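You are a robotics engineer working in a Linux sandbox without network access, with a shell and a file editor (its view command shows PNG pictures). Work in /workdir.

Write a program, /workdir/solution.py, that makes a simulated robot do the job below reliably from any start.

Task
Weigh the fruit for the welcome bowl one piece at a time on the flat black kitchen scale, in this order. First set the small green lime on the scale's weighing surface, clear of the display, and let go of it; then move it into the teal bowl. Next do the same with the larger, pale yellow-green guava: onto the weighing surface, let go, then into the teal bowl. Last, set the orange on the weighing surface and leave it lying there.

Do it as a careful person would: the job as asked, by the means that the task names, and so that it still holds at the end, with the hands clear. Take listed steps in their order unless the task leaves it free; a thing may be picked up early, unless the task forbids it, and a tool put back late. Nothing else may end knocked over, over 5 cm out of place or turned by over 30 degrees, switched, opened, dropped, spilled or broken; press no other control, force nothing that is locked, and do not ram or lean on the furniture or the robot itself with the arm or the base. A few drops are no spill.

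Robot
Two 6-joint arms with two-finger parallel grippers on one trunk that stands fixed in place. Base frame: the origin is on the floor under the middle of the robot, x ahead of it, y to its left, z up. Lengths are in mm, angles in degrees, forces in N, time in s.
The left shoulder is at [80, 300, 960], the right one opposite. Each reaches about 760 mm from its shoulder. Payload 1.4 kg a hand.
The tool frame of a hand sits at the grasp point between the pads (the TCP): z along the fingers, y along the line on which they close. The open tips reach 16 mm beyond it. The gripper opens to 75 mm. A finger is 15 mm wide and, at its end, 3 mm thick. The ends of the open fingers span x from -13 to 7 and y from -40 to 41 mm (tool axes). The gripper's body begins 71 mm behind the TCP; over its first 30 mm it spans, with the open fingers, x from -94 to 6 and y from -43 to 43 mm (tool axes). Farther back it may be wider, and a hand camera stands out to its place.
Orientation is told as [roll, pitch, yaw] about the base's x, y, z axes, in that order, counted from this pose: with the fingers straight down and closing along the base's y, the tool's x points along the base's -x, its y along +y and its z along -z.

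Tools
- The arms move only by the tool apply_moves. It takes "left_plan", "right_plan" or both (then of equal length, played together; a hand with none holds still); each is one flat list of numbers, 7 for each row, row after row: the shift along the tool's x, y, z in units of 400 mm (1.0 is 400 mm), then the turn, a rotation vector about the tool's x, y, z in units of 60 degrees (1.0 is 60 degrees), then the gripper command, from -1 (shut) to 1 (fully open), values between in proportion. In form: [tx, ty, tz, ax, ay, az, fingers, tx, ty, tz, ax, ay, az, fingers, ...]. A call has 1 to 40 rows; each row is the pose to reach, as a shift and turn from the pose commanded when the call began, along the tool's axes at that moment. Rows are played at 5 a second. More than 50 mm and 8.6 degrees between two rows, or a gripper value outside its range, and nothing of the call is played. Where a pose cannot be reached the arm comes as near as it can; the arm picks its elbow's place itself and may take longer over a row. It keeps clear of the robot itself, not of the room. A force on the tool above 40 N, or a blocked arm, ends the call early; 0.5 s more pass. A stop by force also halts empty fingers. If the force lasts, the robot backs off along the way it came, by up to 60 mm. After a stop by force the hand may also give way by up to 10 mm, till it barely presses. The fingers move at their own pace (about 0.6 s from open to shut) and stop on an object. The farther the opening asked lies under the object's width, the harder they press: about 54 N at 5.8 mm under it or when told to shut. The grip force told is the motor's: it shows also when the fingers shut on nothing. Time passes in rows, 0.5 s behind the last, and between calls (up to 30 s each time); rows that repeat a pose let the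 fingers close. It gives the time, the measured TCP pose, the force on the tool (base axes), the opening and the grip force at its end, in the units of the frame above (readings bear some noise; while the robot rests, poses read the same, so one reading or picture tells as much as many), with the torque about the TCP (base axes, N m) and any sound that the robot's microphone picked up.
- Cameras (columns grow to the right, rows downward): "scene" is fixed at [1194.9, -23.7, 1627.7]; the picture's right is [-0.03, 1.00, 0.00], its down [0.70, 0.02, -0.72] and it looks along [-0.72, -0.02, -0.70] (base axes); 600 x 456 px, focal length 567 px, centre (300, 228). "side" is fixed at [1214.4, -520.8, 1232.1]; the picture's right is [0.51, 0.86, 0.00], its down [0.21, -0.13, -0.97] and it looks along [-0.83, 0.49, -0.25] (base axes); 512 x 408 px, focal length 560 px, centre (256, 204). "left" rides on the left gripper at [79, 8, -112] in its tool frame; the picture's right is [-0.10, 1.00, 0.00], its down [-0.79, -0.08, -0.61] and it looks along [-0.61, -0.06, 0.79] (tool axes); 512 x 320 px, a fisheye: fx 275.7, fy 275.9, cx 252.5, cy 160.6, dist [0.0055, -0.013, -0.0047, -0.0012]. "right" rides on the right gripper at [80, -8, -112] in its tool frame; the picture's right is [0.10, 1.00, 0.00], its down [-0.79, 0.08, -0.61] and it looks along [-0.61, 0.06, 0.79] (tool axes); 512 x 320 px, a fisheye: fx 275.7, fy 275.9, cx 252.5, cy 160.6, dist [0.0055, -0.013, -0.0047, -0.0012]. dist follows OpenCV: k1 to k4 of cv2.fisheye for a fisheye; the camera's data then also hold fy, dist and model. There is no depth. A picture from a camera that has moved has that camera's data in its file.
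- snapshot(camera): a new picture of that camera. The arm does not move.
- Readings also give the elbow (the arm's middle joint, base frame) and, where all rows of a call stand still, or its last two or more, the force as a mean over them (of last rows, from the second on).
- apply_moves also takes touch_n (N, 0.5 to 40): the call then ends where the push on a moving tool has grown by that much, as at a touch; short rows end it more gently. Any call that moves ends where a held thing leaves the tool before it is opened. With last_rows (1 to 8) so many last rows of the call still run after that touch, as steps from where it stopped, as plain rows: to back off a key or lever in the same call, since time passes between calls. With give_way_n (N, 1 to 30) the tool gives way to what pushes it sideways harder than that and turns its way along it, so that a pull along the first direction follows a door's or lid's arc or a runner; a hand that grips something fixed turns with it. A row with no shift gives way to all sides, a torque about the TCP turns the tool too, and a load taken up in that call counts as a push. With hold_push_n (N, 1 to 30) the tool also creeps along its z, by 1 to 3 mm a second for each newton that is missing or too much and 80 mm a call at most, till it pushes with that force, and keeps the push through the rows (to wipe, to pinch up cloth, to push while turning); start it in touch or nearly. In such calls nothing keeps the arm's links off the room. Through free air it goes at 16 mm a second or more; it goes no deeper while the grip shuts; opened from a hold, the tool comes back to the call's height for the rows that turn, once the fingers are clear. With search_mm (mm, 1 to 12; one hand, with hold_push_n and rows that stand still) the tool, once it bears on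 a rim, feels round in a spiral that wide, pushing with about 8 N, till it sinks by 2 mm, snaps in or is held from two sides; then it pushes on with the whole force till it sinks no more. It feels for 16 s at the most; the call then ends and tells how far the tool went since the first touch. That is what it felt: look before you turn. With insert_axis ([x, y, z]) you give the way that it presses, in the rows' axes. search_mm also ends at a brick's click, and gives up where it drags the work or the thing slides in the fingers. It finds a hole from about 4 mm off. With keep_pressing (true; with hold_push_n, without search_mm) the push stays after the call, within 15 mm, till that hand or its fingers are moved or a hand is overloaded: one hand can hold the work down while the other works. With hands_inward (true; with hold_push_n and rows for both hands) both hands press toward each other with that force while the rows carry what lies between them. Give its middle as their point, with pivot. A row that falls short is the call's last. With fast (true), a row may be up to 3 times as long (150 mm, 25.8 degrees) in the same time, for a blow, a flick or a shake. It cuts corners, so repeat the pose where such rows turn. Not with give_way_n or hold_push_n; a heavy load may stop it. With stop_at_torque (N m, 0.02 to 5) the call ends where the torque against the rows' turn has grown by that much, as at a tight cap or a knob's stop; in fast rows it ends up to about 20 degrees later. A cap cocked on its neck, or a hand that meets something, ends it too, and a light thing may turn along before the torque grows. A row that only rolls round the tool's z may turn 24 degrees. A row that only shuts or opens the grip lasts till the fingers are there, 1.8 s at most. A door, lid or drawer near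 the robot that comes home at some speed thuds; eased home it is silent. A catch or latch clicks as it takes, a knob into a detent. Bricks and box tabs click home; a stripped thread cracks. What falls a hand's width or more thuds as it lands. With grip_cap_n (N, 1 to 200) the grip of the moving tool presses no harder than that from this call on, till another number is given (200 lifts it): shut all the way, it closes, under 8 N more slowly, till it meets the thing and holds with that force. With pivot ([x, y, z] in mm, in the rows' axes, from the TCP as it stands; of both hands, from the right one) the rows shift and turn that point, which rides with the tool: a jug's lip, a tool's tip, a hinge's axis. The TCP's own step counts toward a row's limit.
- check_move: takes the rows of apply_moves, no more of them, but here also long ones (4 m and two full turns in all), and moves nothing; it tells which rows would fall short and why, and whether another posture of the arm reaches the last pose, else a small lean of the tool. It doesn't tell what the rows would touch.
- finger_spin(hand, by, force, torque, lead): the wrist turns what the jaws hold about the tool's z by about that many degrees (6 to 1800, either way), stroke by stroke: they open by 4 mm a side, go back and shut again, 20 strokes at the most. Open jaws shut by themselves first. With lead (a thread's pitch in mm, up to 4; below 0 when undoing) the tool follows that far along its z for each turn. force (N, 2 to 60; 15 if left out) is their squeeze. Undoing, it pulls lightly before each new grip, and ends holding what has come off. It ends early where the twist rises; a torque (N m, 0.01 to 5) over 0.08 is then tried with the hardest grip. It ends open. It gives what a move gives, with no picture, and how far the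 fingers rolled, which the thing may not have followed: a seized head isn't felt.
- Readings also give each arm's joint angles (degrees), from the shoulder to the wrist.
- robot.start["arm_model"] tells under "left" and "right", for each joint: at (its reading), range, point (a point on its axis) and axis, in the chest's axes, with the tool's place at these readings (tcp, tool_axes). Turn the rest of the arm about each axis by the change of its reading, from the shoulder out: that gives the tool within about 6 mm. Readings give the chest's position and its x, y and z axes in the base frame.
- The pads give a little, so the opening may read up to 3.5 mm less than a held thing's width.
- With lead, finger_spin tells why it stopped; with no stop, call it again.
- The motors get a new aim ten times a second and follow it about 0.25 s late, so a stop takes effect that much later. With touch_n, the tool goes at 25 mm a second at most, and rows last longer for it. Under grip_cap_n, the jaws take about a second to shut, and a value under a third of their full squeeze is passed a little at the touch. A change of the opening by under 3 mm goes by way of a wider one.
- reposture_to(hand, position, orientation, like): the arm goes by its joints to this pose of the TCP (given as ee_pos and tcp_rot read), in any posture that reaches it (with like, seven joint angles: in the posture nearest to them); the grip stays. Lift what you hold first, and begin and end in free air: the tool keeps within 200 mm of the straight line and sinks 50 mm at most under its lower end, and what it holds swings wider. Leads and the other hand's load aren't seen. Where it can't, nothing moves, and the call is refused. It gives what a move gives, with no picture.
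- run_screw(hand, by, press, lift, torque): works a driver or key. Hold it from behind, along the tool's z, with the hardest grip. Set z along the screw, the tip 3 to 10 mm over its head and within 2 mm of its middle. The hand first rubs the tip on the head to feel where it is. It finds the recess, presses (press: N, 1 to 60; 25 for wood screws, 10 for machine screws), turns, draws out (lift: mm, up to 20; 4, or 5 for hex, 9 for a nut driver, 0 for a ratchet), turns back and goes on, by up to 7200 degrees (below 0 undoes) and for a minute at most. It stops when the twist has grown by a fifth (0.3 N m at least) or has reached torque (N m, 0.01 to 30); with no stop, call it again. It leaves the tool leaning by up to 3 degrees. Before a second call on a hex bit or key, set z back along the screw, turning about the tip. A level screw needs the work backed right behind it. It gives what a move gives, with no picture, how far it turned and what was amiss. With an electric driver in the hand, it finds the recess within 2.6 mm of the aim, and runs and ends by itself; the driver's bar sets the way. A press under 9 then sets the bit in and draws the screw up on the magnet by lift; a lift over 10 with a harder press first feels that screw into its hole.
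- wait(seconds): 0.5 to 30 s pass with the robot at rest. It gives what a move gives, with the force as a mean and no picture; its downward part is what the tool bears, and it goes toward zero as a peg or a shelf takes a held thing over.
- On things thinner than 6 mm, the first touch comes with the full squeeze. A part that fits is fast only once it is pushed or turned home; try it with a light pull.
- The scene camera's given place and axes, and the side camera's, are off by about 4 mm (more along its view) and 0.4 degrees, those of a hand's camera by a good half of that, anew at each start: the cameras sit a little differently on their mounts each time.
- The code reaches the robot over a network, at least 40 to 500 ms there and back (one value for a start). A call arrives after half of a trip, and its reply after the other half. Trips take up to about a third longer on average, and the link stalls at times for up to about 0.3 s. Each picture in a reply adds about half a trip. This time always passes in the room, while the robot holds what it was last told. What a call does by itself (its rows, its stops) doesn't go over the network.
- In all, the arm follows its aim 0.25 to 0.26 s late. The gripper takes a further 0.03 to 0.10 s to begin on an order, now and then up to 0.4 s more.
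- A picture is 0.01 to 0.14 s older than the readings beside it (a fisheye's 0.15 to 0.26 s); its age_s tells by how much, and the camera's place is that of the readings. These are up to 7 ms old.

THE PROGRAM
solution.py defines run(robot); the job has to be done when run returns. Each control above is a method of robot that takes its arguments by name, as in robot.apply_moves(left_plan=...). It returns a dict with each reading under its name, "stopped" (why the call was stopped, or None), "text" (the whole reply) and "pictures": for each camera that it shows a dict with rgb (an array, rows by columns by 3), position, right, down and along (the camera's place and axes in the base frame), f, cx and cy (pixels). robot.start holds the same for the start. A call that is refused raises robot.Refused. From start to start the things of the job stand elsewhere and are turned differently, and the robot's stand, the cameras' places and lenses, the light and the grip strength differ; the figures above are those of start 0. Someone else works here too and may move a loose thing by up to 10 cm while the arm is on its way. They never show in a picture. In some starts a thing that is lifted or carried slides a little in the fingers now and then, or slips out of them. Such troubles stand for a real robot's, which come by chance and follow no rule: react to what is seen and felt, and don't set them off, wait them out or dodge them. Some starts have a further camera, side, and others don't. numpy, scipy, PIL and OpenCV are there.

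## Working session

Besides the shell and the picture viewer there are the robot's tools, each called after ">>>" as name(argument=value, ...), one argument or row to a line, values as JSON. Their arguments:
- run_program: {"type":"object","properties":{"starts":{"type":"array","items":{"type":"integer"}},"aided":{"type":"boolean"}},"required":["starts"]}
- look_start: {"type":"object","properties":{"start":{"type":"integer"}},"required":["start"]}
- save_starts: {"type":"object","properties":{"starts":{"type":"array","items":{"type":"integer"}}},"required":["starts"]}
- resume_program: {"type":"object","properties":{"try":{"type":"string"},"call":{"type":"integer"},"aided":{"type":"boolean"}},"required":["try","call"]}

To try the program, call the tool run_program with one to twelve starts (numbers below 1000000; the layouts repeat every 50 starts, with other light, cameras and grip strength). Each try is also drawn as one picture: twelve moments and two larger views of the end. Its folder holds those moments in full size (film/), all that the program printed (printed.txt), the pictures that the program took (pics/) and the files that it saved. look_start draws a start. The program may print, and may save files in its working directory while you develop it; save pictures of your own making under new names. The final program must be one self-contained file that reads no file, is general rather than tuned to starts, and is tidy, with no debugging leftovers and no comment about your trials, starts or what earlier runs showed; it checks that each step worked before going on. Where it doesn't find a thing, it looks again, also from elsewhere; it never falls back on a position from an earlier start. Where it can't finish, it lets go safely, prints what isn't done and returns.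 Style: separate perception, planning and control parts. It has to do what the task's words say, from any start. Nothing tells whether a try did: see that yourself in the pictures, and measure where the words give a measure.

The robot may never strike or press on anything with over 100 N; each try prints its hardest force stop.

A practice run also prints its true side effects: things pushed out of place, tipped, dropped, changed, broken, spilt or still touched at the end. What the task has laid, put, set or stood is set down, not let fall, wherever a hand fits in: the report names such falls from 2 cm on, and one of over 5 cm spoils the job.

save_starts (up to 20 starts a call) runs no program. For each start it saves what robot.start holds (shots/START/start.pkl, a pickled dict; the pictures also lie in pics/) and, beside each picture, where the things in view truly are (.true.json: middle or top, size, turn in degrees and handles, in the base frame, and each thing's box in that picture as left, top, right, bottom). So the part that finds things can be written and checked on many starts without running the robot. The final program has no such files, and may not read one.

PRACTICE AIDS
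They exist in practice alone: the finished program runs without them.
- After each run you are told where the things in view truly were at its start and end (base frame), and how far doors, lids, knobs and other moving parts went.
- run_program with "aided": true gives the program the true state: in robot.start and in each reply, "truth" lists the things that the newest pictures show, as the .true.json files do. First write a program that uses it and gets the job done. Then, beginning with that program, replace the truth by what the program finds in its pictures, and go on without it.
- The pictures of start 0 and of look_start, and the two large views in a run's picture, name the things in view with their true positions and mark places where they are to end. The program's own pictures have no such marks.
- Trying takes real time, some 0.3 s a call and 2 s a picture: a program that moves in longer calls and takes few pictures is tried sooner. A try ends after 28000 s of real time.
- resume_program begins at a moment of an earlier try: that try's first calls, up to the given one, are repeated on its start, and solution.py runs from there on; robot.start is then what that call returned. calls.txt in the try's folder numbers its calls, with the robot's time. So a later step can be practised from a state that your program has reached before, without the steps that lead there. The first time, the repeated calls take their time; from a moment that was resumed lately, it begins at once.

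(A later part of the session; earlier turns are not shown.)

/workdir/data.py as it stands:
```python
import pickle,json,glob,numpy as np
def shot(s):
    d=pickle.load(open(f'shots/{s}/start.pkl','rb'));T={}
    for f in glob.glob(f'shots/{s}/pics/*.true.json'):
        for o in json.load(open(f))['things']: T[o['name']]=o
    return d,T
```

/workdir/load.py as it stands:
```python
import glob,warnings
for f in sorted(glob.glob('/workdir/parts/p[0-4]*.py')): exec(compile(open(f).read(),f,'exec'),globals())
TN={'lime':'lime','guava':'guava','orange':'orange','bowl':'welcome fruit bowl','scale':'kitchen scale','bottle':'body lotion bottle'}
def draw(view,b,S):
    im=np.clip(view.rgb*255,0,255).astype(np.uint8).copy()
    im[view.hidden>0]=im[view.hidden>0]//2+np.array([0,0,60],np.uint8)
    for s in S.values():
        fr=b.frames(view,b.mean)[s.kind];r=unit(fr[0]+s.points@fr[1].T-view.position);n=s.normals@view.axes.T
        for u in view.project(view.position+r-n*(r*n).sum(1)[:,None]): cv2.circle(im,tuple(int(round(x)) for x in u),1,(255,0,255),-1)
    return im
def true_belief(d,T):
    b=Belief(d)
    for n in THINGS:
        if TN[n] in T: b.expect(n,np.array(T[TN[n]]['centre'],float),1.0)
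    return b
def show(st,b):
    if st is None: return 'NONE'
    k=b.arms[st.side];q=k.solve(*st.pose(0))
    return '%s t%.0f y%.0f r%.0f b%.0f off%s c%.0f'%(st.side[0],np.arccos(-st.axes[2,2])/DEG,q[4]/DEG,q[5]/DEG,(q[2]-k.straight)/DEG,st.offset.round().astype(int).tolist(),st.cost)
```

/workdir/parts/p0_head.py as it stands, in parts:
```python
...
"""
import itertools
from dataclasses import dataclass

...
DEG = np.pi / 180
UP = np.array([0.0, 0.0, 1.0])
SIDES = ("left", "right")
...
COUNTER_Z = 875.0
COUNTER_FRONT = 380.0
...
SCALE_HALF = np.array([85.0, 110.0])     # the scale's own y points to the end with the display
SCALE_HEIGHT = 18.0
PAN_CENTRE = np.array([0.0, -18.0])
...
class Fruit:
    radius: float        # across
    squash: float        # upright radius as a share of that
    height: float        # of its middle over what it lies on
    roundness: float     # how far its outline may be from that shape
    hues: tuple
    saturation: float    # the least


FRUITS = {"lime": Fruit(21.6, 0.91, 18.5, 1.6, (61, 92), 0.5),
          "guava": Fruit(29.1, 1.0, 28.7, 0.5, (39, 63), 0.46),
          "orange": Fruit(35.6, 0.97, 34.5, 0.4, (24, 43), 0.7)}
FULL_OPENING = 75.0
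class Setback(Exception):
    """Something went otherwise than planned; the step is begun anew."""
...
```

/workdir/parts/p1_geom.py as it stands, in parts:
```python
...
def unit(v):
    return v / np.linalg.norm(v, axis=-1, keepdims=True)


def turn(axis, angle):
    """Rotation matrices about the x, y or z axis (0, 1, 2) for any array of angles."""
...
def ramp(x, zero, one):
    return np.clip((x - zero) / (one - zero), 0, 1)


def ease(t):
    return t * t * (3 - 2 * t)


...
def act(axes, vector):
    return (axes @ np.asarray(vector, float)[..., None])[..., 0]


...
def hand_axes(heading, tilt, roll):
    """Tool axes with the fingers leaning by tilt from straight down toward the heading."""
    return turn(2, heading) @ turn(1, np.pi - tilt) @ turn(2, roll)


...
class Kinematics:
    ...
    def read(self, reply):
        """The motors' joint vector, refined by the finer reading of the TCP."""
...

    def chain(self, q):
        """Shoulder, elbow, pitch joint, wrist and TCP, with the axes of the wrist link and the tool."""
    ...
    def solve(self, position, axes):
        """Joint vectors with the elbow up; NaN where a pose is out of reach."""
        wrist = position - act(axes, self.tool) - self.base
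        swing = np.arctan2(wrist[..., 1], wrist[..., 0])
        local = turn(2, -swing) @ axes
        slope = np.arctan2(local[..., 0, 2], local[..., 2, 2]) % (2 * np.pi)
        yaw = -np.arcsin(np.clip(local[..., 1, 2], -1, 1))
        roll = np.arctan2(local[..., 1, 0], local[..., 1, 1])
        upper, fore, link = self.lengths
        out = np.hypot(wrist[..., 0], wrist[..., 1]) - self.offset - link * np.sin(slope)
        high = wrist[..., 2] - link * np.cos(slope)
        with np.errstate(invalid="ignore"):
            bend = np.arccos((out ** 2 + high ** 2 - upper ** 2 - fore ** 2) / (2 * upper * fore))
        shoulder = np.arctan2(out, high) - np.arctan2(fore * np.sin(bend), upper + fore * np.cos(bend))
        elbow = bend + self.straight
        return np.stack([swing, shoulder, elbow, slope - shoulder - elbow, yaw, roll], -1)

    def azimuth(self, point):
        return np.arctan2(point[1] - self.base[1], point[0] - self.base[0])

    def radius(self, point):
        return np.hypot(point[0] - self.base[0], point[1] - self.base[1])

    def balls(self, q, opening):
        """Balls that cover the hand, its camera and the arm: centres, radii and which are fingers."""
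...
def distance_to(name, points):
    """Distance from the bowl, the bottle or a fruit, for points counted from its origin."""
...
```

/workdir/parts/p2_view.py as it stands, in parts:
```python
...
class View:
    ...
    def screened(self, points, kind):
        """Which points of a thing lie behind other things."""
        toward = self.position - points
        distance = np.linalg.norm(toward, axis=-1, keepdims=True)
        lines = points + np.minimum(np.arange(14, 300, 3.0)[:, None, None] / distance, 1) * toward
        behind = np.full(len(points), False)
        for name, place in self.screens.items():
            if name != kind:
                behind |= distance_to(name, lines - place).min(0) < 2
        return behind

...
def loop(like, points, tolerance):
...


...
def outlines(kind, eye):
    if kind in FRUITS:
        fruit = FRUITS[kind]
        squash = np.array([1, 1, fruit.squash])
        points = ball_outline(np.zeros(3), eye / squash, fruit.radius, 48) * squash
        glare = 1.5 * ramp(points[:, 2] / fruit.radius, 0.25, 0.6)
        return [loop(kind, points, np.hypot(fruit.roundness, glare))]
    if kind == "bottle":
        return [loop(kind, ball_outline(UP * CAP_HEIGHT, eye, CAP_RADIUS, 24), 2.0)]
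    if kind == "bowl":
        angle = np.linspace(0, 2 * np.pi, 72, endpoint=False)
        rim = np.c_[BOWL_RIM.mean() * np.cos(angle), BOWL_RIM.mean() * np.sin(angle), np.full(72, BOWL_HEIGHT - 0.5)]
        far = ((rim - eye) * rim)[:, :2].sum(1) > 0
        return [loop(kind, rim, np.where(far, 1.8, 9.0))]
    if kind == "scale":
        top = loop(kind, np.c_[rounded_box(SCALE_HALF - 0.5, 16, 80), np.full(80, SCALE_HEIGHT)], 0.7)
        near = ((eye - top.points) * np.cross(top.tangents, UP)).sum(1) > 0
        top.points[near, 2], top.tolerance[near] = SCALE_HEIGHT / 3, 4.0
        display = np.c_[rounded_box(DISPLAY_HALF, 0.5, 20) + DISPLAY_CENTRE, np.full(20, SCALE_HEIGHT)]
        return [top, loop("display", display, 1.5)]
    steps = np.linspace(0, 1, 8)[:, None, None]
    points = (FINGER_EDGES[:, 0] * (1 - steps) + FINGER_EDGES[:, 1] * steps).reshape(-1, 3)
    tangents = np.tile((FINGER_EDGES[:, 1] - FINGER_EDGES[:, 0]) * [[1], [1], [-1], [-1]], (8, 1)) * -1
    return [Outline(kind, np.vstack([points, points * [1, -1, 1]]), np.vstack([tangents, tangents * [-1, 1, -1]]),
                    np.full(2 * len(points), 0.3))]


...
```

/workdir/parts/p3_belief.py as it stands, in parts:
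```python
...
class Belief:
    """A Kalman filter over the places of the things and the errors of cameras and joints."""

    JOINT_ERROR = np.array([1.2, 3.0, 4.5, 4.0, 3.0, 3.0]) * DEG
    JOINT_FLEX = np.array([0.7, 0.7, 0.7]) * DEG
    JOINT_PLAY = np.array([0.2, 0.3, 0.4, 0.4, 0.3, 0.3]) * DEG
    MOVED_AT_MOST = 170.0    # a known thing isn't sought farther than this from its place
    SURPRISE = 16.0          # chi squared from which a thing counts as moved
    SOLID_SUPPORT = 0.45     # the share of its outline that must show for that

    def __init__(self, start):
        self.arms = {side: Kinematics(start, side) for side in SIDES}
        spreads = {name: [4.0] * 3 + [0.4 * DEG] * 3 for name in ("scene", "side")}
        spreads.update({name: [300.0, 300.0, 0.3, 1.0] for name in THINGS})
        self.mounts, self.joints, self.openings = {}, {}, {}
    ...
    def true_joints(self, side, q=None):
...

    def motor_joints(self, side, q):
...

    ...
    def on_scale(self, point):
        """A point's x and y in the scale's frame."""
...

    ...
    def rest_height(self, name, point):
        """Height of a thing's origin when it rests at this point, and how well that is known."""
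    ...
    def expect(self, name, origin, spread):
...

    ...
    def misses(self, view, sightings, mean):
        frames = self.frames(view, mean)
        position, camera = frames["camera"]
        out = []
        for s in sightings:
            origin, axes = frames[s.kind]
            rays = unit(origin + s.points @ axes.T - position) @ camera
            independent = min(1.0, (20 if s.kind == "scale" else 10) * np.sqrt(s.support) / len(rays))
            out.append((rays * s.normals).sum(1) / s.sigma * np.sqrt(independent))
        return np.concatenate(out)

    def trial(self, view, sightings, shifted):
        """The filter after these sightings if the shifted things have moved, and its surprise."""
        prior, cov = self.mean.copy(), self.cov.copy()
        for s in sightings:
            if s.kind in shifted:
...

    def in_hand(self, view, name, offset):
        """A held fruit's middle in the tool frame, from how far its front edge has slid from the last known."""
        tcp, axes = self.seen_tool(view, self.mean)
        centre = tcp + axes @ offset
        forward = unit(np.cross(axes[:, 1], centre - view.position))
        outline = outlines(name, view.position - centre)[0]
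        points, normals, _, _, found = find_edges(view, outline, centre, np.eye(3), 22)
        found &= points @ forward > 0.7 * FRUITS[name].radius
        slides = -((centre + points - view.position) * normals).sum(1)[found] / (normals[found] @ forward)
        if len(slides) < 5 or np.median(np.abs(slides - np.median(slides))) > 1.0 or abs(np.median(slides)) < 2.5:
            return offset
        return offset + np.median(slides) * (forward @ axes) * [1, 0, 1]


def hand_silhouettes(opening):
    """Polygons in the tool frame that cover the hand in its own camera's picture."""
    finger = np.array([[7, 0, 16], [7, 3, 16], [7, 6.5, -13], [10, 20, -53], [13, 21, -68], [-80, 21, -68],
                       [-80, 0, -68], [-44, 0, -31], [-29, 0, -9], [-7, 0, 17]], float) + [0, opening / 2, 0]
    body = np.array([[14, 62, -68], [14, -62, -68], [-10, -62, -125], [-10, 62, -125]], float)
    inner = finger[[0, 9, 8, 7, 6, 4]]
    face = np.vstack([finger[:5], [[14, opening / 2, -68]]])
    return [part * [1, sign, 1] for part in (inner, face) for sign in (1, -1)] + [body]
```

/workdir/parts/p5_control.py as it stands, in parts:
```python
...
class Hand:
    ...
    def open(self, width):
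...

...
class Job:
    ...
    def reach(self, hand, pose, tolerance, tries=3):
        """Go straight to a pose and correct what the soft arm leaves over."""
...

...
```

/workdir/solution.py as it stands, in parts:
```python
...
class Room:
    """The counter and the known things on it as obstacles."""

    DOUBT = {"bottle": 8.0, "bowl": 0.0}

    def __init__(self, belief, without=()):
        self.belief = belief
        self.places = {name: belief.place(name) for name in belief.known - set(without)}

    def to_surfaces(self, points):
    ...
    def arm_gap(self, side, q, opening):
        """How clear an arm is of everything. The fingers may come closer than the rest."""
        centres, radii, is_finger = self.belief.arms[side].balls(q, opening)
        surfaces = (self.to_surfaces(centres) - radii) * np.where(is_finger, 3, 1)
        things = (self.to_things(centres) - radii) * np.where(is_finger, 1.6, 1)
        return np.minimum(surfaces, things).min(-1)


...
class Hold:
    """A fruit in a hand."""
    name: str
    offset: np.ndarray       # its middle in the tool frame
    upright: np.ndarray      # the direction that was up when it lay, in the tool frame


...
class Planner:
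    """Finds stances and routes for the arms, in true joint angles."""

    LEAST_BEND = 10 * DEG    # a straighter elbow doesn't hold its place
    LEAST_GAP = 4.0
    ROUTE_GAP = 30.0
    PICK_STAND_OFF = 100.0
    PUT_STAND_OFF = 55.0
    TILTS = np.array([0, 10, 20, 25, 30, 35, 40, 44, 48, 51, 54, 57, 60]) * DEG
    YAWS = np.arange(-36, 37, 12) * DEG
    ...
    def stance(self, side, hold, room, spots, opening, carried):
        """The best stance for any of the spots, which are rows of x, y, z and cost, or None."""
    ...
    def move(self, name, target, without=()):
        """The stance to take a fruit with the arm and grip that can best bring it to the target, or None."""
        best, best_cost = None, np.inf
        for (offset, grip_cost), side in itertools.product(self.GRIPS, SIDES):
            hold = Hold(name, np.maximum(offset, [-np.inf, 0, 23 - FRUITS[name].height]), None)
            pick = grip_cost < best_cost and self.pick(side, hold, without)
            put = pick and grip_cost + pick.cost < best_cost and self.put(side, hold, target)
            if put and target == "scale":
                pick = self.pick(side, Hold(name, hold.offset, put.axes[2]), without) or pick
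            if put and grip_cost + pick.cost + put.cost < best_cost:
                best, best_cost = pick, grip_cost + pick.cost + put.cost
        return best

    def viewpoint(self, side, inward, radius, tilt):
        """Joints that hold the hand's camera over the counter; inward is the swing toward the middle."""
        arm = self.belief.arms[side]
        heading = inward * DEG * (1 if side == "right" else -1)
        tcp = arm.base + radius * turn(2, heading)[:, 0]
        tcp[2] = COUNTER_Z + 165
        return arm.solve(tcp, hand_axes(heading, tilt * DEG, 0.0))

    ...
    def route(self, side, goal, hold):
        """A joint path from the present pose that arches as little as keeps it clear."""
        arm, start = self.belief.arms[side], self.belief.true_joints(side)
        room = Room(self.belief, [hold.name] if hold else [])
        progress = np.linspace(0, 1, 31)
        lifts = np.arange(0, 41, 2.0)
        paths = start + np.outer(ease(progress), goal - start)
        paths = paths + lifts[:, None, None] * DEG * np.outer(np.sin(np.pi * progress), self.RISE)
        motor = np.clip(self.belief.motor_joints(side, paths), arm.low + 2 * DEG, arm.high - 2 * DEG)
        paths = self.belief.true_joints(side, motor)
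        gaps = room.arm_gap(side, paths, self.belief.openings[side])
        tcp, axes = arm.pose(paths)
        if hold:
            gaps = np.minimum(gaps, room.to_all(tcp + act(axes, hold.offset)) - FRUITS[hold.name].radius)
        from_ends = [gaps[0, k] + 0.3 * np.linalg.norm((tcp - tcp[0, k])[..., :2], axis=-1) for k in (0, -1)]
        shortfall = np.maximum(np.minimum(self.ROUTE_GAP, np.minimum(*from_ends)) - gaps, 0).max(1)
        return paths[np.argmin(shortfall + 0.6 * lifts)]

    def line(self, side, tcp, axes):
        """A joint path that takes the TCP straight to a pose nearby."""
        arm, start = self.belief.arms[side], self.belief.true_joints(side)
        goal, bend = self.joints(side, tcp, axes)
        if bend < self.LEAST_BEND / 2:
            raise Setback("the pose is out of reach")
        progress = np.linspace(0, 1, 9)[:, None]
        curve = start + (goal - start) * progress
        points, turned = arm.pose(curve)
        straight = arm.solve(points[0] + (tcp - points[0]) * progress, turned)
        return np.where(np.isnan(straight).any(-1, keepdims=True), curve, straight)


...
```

View /workdir/view/a.png

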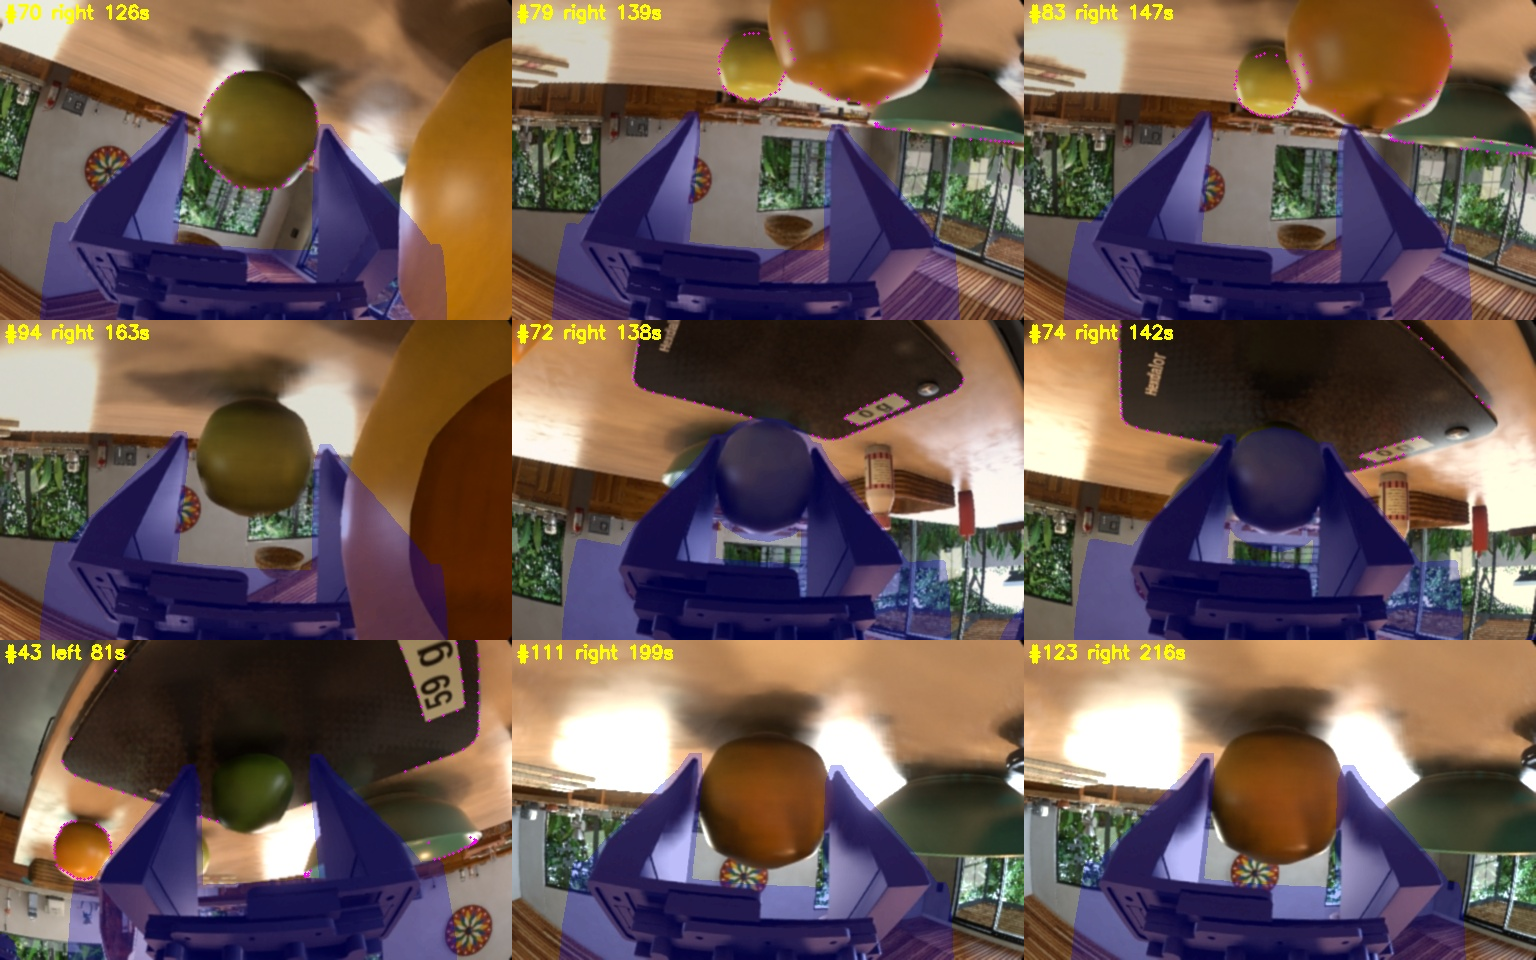

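```bash
cd /workdir && df -h . | tail -1 && python - <<'E'
p='parts/p0_head.py';s=open(p).read()
s=s.replace('''    saturation: float    # the least
''','''    saturation: float    # the least
    squeeze: float       # N: holds it without bruising it
''')
s=s.replace("(61, 92), 0.5)","(61, 92), 0.5, 7.0)").replace("(39, 63), 0.46)","(39, 63), 0.46, 6.0)").replace("(24, 43), 0.7)","(24, 43), 0.7, 10.0)")
s=s.replace("import itertools\n","")
s=s.replace("from dataclasses import dataclass","from dataclasses import dataclass, replace")
open(p,'w').write(s)

p='parts/p1_geom.py';s=open(p).read()
s=s.replace('"""Joint vectors with the elbow up; NaN where a pose is out of reach."""','"""Joint vectors with the elbow up; the arm is stretched toward a pose that is out of reach."""')
s=s.replace('''        with np.errstate(invalid="ignore"):
            bend = np.arccos((out ** 2 + high ** 2 - upper ** 2 - fore ** 2) / (2 * upper * fore))
''','''        bend = np.arccos(np.clip((out ** 2 + high ** 2 - upper ** 2 - fore ** 2) / (2 * upper * fore), -1, 1))
''')
s=s.replace("return np.arctan2(point[1] - self.base[1], point[0] - self.base[0])","return np.arctan2(point[..., 1] - self.base[1], point[..., 0] - self.base[0])")
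s=s.replace("return np.hypot(point[0] - self.base[0], point[1] - self.base[1])","return np.hypot(point[..., 0] - self.base[0], point[..., 1] - self.base[1])")
open(p,'w').write(s)

p='parts/p2_view.py';s=open(p).read()
s=s.replace("np.minimum(np.arange(14, 300, 3.0)[:, None, None] / distance, 1) * toward","np.minimum(np.arange(14, 300, 3.0)[:, None, None], distance - 30) / distance * toward")
s=s.replace('''        glare = 1.5 * ramp(points[:, 2] / fruit.radius, 0.25, 0.6)
        return [loop(kind, points, np.hypot(fruit.roundness, glare))]''','''        level = points[:, 2] / fruit.radius
        glare_or_shade = 1.5 * ramp(level, 0.25, 0.6) + 2.5 * ramp(level, -0.6, -0.9)
        return [loop(kind, points, np.hypot(fruit.roundness, glare_or_shade))]''')
open(p,'w').write(s)

p='parts/p3_belief.py';s=open(p).read()
s=s.replace(s[s.index("    def in_hand("):s.index("def hand_silhouettes")],"\n")
s=s.replace('''            rays = unit(origin + s.points @ axes.T - position) @ camera
            independent = min(1.0, (20 if s.kind == "scale" else 10) * np.sqrt(s.support) / len(rays))
            out.append((rays * s.normals).sum(1) / s.sigma * np.sqrt(independent))
''','''            rays = unit(origin + s.points @ axes.T - position) @ camera
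            independent = min(1.0, (20 if s.kind == "scale" else 10) * np.sqrt(s.support) / len(rays))
            weights = np.sqrt(independent) / s.sigma
            miss = (rays * s.normals).sum(1) * weights
            if s.kind in FRUITS:
                by_size = weights * self.SIZE_DOUBT / np.linalg.norm(s.origin - view.position)
                miss -= unit(by_size) * (unit(by_size) @ miss) * (1 - 1 / np.sqrt(1 + by_size @ by_size))
            out.append(miss)
''')
s=s.replace('''    MOVED_AT_MOST''','''    SIZE_DOUBT = 0.9         # of a fruit's radius as a picture shows it
    MOVED_AT_MOST''',1)
open(p,'w').write(s)
E
cat > parts/p4_plan.py <<'E'
# ======================================================================================
# Planning
# ======================================================================================

class Room:
    """The counter and the known things on it as obstacles."""

    DOUBT = {"bottle": 8.0, "bowl": 0.0}
    FLANKS = (590.0, 415.0)    # the counter beyond this x and this far out to the sides isn't surveyed

    def __init__(self, belief, without=()):
        self.belief = belief
        self.places = {name: belief.place(name) for name in belief.known - set(without)}
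        self.flank = max([self.FLANKS[1]] + [abs(belief.place(name)[1]) + 75 for name in without])

    def to_surfaces(self, points):
        over = points[..., 2] - COUNTER_Z
        distance = np.maximum(COUNTER_FRONT - points[..., 0], over)
        if "scale" in self.places:
            outside = np.concatenate([np.abs(self.belief.on_scale(points)) - SCALE_HALF,
                                      over[..., None] - SCALE_HEIGHT], -1)
            to_scale = np.linalg.norm(np.maximum(outside, 0), axis=-1) + np.minimum(outside.max(-1), 0)
            distance = np.minimum(distance, to_scale)
        return distance

    def to_things(self, points):
        distance = np.maximum(self.FLANKS[0] - points[..., 0], self.flank - np.abs(points[..., 1])) + 10
        for name, place in self.places.items():
            if name != "scale":
                distance = np.minimum(distance, distance_to(name, points - place) - self.DOUBT.get(name, 2.0))
        return distance

    def to_all(self, points):
        return np.minimum(self.to_surfaces(points), self.to_things(points))

    def arm_gap(self, side, q, opening):
        """How clear an arm is of everything. The fingers may come closer than the rest."""
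        centres, radii, is_finger = self.belief.arms[side].balls(q, opening)
        surfaces = (self.to_surfaces(centres) - radii) * np.where(is_finger, 3, 1)
        things = (self.to_things(centres) - radii) * np.where(is_finger, 2, 1)
        return np.minimum(surfaces, things).min(-1)


@dataclass
class Hold:
    """A fruit in a hand."""
    name: str
    offset: np.ndarray = None     # its middle in the tool frame
    upright: np.ndarray = None    # the direction that was up when it lay, in the tool frame


@dataclass
class Stance:
    """How a hand stands at a fruit. While a search runs, the arrays hold many stances."""
    side: str
    centre: np.ndarray       # of the fruit
    axes: np.ndarray
    offset: np.ndarray       # the fruit's middle in the tool frame
    way: np.ndarray          # from where the hand comes
    opening: float
    numbers: np.ndarray      # what the search varied
    cost: float = 0.0

    def pose(self, back):
        return self.centre - act(self.axes, self.offset) + back * self.way, self.axes


def cheapest(cost, low, high, near=None):
    """The cheapest point in a box, by generations of samples drawn ever closer round the best ones."""
    random = np.random.default_rng(0)
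    points = random.uniform(low, high, (500, len(low))) if near is None else np.clip(near, low, high)[None]
    costs = cost(points)
    for spread in np.geomspace(0.15, 0.012, 16) if near is None else np.geomspace(0.03, 0.01, 6):
        best = np.argsort(costs)[:8]
        children = points[random.choice(best, 140)]
        children += (points[random.choice(best, 140)] - points[random.choice(best, 140)]) * 0.6
        children += spread * (high - low) * random.normal(size=children.shape) * (random.random(children.shape) < 0.5)
        children = np.clip(children, low, high)
        points, costs = np.vstack([points[best], children]), np.r_[costs[best], cost(children)]
    return points[costs.argmin()], costs.min()


class Planner:
    """Finds stances and routes for the arms, in true joint angles."""

    LEAST_BEND = 11 * DEG    # a straighter elbow doesn't hold its place
    LEAST_GAP = 4.0
    ROUTE_GAP = 30.0
    BARRED = 1000.0          # the cost from which a stance can't be used
    PICK_STAND_OFF = 100.0
    PUT_STAND_OFF = 55.0
    PAD_MIDDLE = np.array([-3.0, 0.0, 0.0])
    PAD_RANGE = np.array([[-5.0, 0.0, 0.0], [1.5, 0.0, 9.0]])
    TURN_RANGE = np.array([[0, -40, -100], [80, 40, 100]]) * DEG    # tilt, yaw and roll
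    RISE = np.array([0, -1, 0, 1, 0, 0])    # the joints' motion that lifts the hand without turning it

    def __init__(self, belief):
        self.belief = belief

    def joints(self, side, tcp, axes):
        """Joint vectors for poses, and the elbow's bend, which is below zero where the arm can't take them."""
        arm = self.belief.arms[side]
        q = arm.solve(tcp, axes)
        motor = self.belief.motor_joints(side, q)
        bend = np.minimum(q[..., 2], motor[..., 2]) - arm.straight
        bend = bend - np.linalg.norm(arm.pose(q)[0] - tcp, axis=-1) * DEG / 2
        return q, np.minimum(bend, 10 * (np.minimum(motor - arm.low, arm.high - motor).min(-1) - 2 * DEG))

    def strain(self, stance, room, distance, carried=None):
        """The cost of coming close to things and of stretching the arm on the way into stances."""
        back = np.array([0, 0.15, 0.35, 0.6, 1.0])[:, None] * distance
        tcp, axes = stance.pose(back[..., None])
        q, bend = self.joints(stance.side, tcp, axes)
        gap, bend = room.arm_gap(stance.side, q, stance.opening).min(0), bend.min(0)
        cost = 30 * (np.maximum(22 - gap, 0) / 18) ** 2 + 20 * (np.maximum(28 - bend / DEG, 0) / 17) ** 2
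        barred = (gap < self.LEAST_GAP) | (bend < self.LEAST_BEND)
        if carried:
            fruit_gap = room.to_all(tcp + act(axes, stance.offset)) - FRUITS[carried].height
            cramped = np.maximum(np.minimum(0.25 * back, 8) - fruit_gap, 0).max(0)
            cost, barred = cost + 2 * cramped ** 2, barred | (cramped > 7)
        return cost + self.BARRED * barred

    def search(self, side, centres, offsets, turns, steepness, opening, cost, like):
        """The cheapest stance within the ranges, each given as its lowest and its highest, or None."""
        def build(numbers):
            centre, offset, (tilt, yaw, roll, steep) = numbers[..., :3], numbers[..., 3:6], numbers.T[6:]
            axes = hand_axes(self.belief.arms[side].azimuth(centre) + yaw, tilt, roll)
            way = unit(steep[..., None] * UP - (1 - steep[..., None]) * axes[..., 2])
            return Stance(side, centre.copy(), axes, offset.copy(), way, opening, numbers)

        low, high = np.c_[centres, offsets, turns, steepness]
        numbers, least = cheapest(lambda numbers: cost(build(numbers)), low, high, like and like.numbers)
        if least < self.BARRED:
            return replace(build(numbers), cost=least)
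        return like and self.search(side, centres, offsets, turns, steepness, opening, cost, None)

    def awkwardness(self, stance, hold):
        """The cost of a hand that is turned askew, or that holds a fruit otherwise than wished."""
        tilt, yaw, roll = stance.numbers.T[6:9] / DEG
        cost = ((tilt - 25) / 25) ** 2 + 3 * (yaw / 30) ** 2 + 4 * (roll / 90) ** 2 + 30 * stance.axes[:, 2, 1] ** 2
        cost += (stance.offset - (self.PAD_MIDDLE if hold.offset is None else hold.offset)) ** 2 @ [0.6, 0, 0.2]
        return cost if hold.upright is None else cost + 25 * (1 - stance.axes[:, 2] @ hold.upright)

    def pick(self, side, hold, without=(), like=None):
        """A stance to take a fruit where it lies, so that it is then held about as wished."""
        room, place = Room(self.belief, [hold.name, *without]), self.belief.place(hold.name)

        def cost(stance):
            return self.strain(stance, room, self.PICK_STAND_OFF) + self.awkwardness(stance, hold) + 3 * stance.numbers[:, 9]

        opening = min(2 * FRUITS[hold.name].radius + 22, FULL_OPENING)
        return self.search(side, [place, place], self.PAD_RANGE, self.TURN_RANGE, [0, 0.3], opening, cost, like)

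    def put(self, side, hold, target, like=None, keep_clear=None):
        """A stance to set a fruit down on the scale, in the bowl or on the counter, clear of some balls."""
        fruit, room = FRUITS[hold.name], Room(self.belief, [hold.name])
        if target == "scale":
            middle = self.belief.place("scale") + turn(2, self.belief.heading("scale"))[:, :2] @ PAN_CENTRE
            extent, weight = np.array([[-25, -25, 0], [25, 25, 0]]), 0.03
        elif target == "bowl":
            middle = self.belief.place("bowl")
            extent, weight = np.array([[-70, -70, 0], [40, 70, 42]]), 0.0
        else:
            middle = self.belief.arms[side].base * [0, 1, 0] + [480, 0, 0]
            extent, weight = np.array([[-35, -170, 0], [70, 170, 0]]), 0.0001
        middle[2] = self.belief.rest_height(hold.name, middle)[0] if target != "counter" else COUNTER_Z + fruit.height

        def cost(stance):
            away = stance.centre - middle
            total = self.strain(stance, room, self.PUT_STAND_OFF, hold.name) + self.awkwardness(stance, hold)
            total += weight * (away[:, :2] ** 2).sum(1) + 0.14 * away[:, 2] ** 2 - 2 * stance.numbers[:, 9]
            if target == "bowl":
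                total += room.to_all(stance.centre) - fruit.height
            if target == "counter":
                centres, radii = keep_clear
                gap = (np.linalg.norm(stance.centre[:, None] - centres, axis=-1) - radii).min(1)
                gap = np.minimum(gap, room.to_all(stance.centre * [1, 1, 0] + UP * (COUNTER_Z + 200)))
                beside = np.linalg.norm(np.maximum(np.abs(self.belief.on_scale(stance.centre)) - SCALE_HALF, 0), axis=1)
                gap = np.minimum(np.minimum(gap, room.to_things(stance.centre)), beside) - fruit.radius
                total += 0.05 * np.maximum(50 - gap, 0) ** 2
            return total

        opening = min(2 * fruit.radius + (4 if target == "bowl" else 12), FULL_OPENING)
        offsets = self.PAD_RANGE if hold.offset is None else [hold.offset] * 2
        return self.search(side, middle + extent, offsets, self.TURN_RANGE, [0.1, 0.8], opening, cost, like)

    def move(self, name, target, without=()):
        """The stance to take a fruit with the arm and grip that can best bring it to the target, or None."""
        best, best_cost = None, np.inf
        for side in SIDES:
            if self.belief.arms[side].radius(self.belief.place(name)) < 780:
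                put = self.put(side, Hold(name), target)
                pick = put and self.pick(side, Hold(name, put.offset, put.axes[2] if target == "scale" else None), without)
                if pick and pick.cost + put.cost < best_cost:
                    best, best_cost = pick, pick.cost + put.cost
        return best

    def viewpoint(self, side, inward, radius, tilt):
        """Joints that hold the hand's camera over the counter; inward is the swing toward the middle."""
        arm = self.belief.arms[side]
        heading = inward * DEG * (1 if side == "right" else -1)
        tcp = arm.base + radius * turn(2, heading)[:, 0]
        tcp[2] = COUNTER_Z + 165
        return arm.solve(tcp, hand_axes(heading, tilt * DEG, 0.0))

    def lift(self, side, height):
        """A joint path that lifts the hand from where it is."""
        q, arm = self.belief.true_joints(side), self.belief.arms[side]
        return np.linspace(q, q + self.RISE * height / arm.radius(arm.chain(q)[0][2]), 3)

    def route(self, side, goal, hold):
        """A joint path from the present pose that arches as little as keeps it clear."""
        arm, start = self.belief.arms[side], self.belief.true_joints(side)
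        room = Room(self.belief, [hold.name] if hold else [])
        progress = np.linspace(0, 1, 31)
        lifts = np.arange(0, 41, 2.0)
        paths = start + np.outer(ease(progress), goal - start)
        paths = paths + lifts[:, None, None] * DEG * np.outer(np.sin(np.pi * progress), self.RISE)
        motor = np.clip(self.belief.motor_joints(side, paths), arm.low + 2 * DEG, arm.high - 2 * DEG)
        paths = self.belief.true_joints(side, motor)
        gaps = room.arm_gap(side, paths, self.belief.openings[side])
        tcp, axes = arm.pose(paths)
        if hold:
            gaps = np.minimum(gaps, room.to_all(tcp + act(axes, hold.offset)) - FRUITS[hold.name].radius)
        from_ends = [gaps[0, k] + 0.3 * np.linalg.norm((tcp - tcp[0, k])[..., :2], axis=-1) for k in (0, -1)]
        shortfall = np.maximum(np.minimum(self.ROUTE_GAP, np.minimum(*from_ends)) - gaps, 0).max(1)
        return paths[np.argmin(shortfall + 0.6 * lifts)]

    def reachable(self, side, pose):
        q, bend = self.joints(side, *pose)
        if bend < -2 * DEG:
            raise Setback("a pose is out of reach")
        shortage = max(self.LEAST_BEND - 2 * DEG - bend, 0)
        return q + shortage * np.array([0, -0.5, 1, -0.5, 0, 0]) * (q[2] < 45 * DEG)

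    def line(self, side, pose):
        """A joint path that takes the TCP straight to a pose nearby."""
        arm = self.belief.arms[side]
        points, axes = arm.pose(np.linspace(self.belief.true_joints(side), self.reachable(side, pose), 9))
        return arm.solve(np.linspace(points[0], points[-1], 9), axes)
E
cat > t_plan.py <<'E'
from load import *
from data import shot
import time,sys
def gap(st,b,name):
    q=b.arms[st.side].solve(*st.pose(0));return Room(b,[name]).arm_gap(st.side,q,st.opening)
for s in (map(int,sys.argv[1:]) if sys.argv[1:] else range(35)):
    d,T=shot(s);b=true_belief(d,T);P=Planner(b);out=[];t=time.time()
    for name,target in (("lime","scale"),("lime","bowl"),("guava","scale"),("guava","bowl"),("orange","scale")):
        st=P.move(name,target);tag=''
        if st is None and name=='guava': st=P.move(name,target,['orange']);tag='!O '
        out.append(tag+show(st,b)+(' g%.0f'%gap(st,b,name) if st else ''))
        pt=P.put(st.side if st else 'right',Hold(name,st.offset if st else np.array([-3.,0,0]),st.axes[2] if st else None),target)
        if target=='bowl':
            out.append('->'+show(pt,b)+(' R%.0f f%.0f g%.0f'%(np.linalg.norm((pt.centre-b.place('bowl'))[:2]),pt.centre[2]-b.rest_height(name,b.place('bowl'))[0],gap(pt,b,name)) if pt else ''))
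            b.expect(name,b.place('bowl')+[10,0,0],1)
        else: b.expect(name,pt.centre,1)
    print(s,'%.1fs'%(time.time()-t),' | '.join(out[k] for k in (2,3,5)).replace(', ',','))
E
python t_plan.py | cut -c1-220
```

```text
/dev/vda        252G  2.0G   80G   3% /
0 16.1s ->l t54 y-1 r4 b20 off[0,0,7] c76 R29 f14 g5 | r t25 y2 r6 b32 off[-3,0,0] c0 g22 | ->l t54 y-2 r-2 b23 off[-1,0,4] c41 R38 f11 g7
1 16.1s ->l t54 y5 r7 b21 off[0,0,4] c21 R17 f2 g9 | r t30 y0 r0 b28 off[-3,0,0] c0 g32 | ->l t49 y-1 r-1 b26 off[-1,0,7] c25 R39 f9 g11
2 15.7s ->l t54 y6 r17 b23 off[-3,0,9] c37 R22 f6 g7 | r t55 y-10 r-16 b22 off[-2,0,2] c25 g9 | ->l t52 y2 r-7 b23 off[-1,0,4] c31 R39 f9 g10
3 13.3s ->NONE | r t55 y-4 r-21 b23 off[-2,0,4] c14 g16 | ->l t56 y2 r1 b22 off[0,0,5] c49 R39 f12 g7
4 13.7s ->NONE | r t60 y-6 r-30 b20 off[-1,0,7] c40 g11 | ->l t56 y-4 r-2 b21 off[1,0,5] c43 R38 f11 g7
5 11.5s ->NONE | r t47 y-0 r-1 b28 off[-3,0,0] c2 g26 | ->l t65 y2 r3 b19 off[0,0,3] c102 R41 f20 g5
6 9.5s ->NONE | r t28 y0 r0 b38 off[-3,0,0] c0 g32 | ->r t56 y-0 r-1 b21 off[0,0,6] c46 R38 f11 g7
7 12.2s ->NONE | !O NONE | ->l t57 y2 r4 b20 off[0,0,7] c54 R38 f12 g5
8 11.5s ->NONE | r t27 y-0 r0 b28 off[-3,0,0] c0 g33 | ->r t56 y-3 r-3 b21 off[-2,0,7] c56 R37 f14 g8
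9 12.0s ->NONE | !O NONE | ->l t56 y-1 r1 b20 off[0,0,5] c50 R38 f12 g7
10 11.6s ->l t49 y2 r12 b21 off[-2,0,6] c26 R22 f2 g9 | !O r t65 y-9 r-38 b17 off[0,0,9] c79 g4 | ->l t49 y0 r-10 b25 off[-2,0,3] c26 R40 f8 g10
11 9.9s ->NONE | r t59 y6 r35 b19 off[-1,0,9] c57 g8 | ->r t57 y2 r-1 b18 off[-1,0,6] c60 R39 f12 g5
12 9.7s ->NONE | r t54 y-4 r-20 b22 off[-2,0,3] c13 g16 | ->l t56 y2 r-1 b17 off[-1,0,4] c61 R39 f13 g6
13 9.3s ->NONE | r t49 y-10 r-15 b28 off[-3,0,0] c4 g22 | ->r t56 y-0 r-3 b21 off[-2,0,6] c53 R38 f12 g6
14 10.9s ->NONE | r t34 y0 r0 b28 off[-3,0,0] c0 g26 | ->l t58 y4 r1 b24 off[-1,0,8] c51 R37 f14 g8
15 11.4s ->r t54 y0 r-0 b23 off[0,0,9] c77 R38 f14 g4 | r t40 y-17 r-29 b27 off[-3,0,1] c4 g21 | ->r t55 y1 r-0 b24 off[-2,0,6] c45 R38 f12 g7
16 13.5s ->l t47 y-1 r2 b22 off[-2,0,6] c18 R20 f2 g11 | r t45 y-9 r-13 b28 off[-3,0,0] c2 g23 | ->l t44 y1 r0 b25 off[-1,0,5] c17 R40 f6 g12
17 17.3s ->NONE | r t22 y1 r4 b49 off[-3,0,0] c0 g22 | ->l t58 y-1 r-0 b24 off[-1,0,6] c76 R52 f17 g6
18 13.6s ->r t63 y-3 r-33 b20 off[-1,0,5] c57 R30 f6 g6 | r t38 y4 r8 b28 off[-3,0,0] c1 g22 | ->r t53 y1 r1 b23 off[-1,0,4] c40 R38 f11 g8
19 18.0s ->l t54 y-14 r5 b21 off[-4,0,8] c65 R38 f12 g5 | r t36 y2 r3 b28 off[-3,0,0] c1 g22 | ->l t51 y-2 r-1 b24 off[1,0,6] c25 R39 f9 g11
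20 13.6s ->NONE | r t41 y-0 r-0 b28 off[-3,0,0] c1 g34 | ->l t59 y1 r0 b22 off[1,0,7] c50 R37 f12 g6
21 10.7s ->r t56 y3 r-2 b21 off[0,0,5] c35 R18 f5 g7 | r t50 y3 r13 b25 off[-3,0,1] c6 g19 | ->r t56 y10 r-3 b26 off[-1,0,4] c41 R41 f12 g9
22 12.3s ->r t58 y14 r-14 b16 off[-1,0,5] c91 R53 f16 g4 | !O NONE | ->r t56 y7 r-4 b19 off[-1,0,6] c47 R42 f12 g8
23 13.7s ->NONE | r t52 y-2 r-14 b25 off[-3,0,2] c7 g19 | ->r t56 y4 r3 b21 off[-1,0,7] c48 R37 f13 g9
24 14.4s ->r t58 y0 r-16 b19 off[-1,0,6] c41 R27 f6 g8 | r t63 y-7 r-36 b18 off[0,0,9] c67 g6 | ->r t51 y1 r1 b25 off[-1,0,5] c32 R39 f10 g9
25 9.0s ->NONE | r t50 y-13 r-20 b27 off[-3,0,0] c5 g21 | ->r t56 y1 r1 b22 off[1,0,7] c59 R53 f13 g6
26 13.6s ->r t50 y0 r-15 b20 off[-1,0,6] c31 R21 f4 g9 | r t43 y-1 r-1 b28 off[-3,0,0] c2 g33 | ->r t46 y0 r1 b22 off[-2,0,5] c24 R40 f7 g10
27 11.8s ->r t48 y-1 r-11 b23 off[-2,0,6] c20 R21 f4 g12 | !O NONE | ->r t43 y0 r0 b25 off[-3,0,7] c15 R40 f6 g12
28 10.9s ->NONE | r t42 y-7 r-15 b27 off[-3,0,0] c2 g23 | ->r t58 y1 r-1 b19 off[-1,0,7] c72 R45 f15 g6
29 13.7s ->l t51 y4 r-16 b21 off[2,0,3] c42 R44 f5 g5 | r t41 y5 r10 b28 off[-3,0,0] c1 g24 | ->l t51 y10 r-0 b22 off[0,0,6] c27 R40 f7 g10
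30 12.6s ->l t45 y-0 r1 b26 off[-3,0,7] c9 R17 f2 g14 | r t50 y-7 r-14 b27 off[-3,0,1] c5 g21 | ->l t41 y-2 r-2 b24 off[-2,0,5] c13 R41 f6 g14
31 13.1s ->NONE | !O NONE | ->r t58 y4 r-3 b19 off[0,0,5] c71 R45 f13 g4
32 10.9s ->NONE | r t33 y0 r0 b45 off[-3,0,0] c0 g33 | ->l t58 y-2 r2 b19 off[1,0,8] c56 R39 f11 g5
33 13.3s ->NONE | r t37 y-1 r-2 b28 off[-3,0,0] c1 g23 | ->r t55 y0 r-1 b23 off[-1,0,5] c46 R38 f12 g7
34 10.9s ->NONE | r t48 y-15 r-24 b27 off[-3,0,1] c5 g22 | ->l t56 y-1 r-1 b22 off[-1,0,6] c48 R38 f11 g6
```

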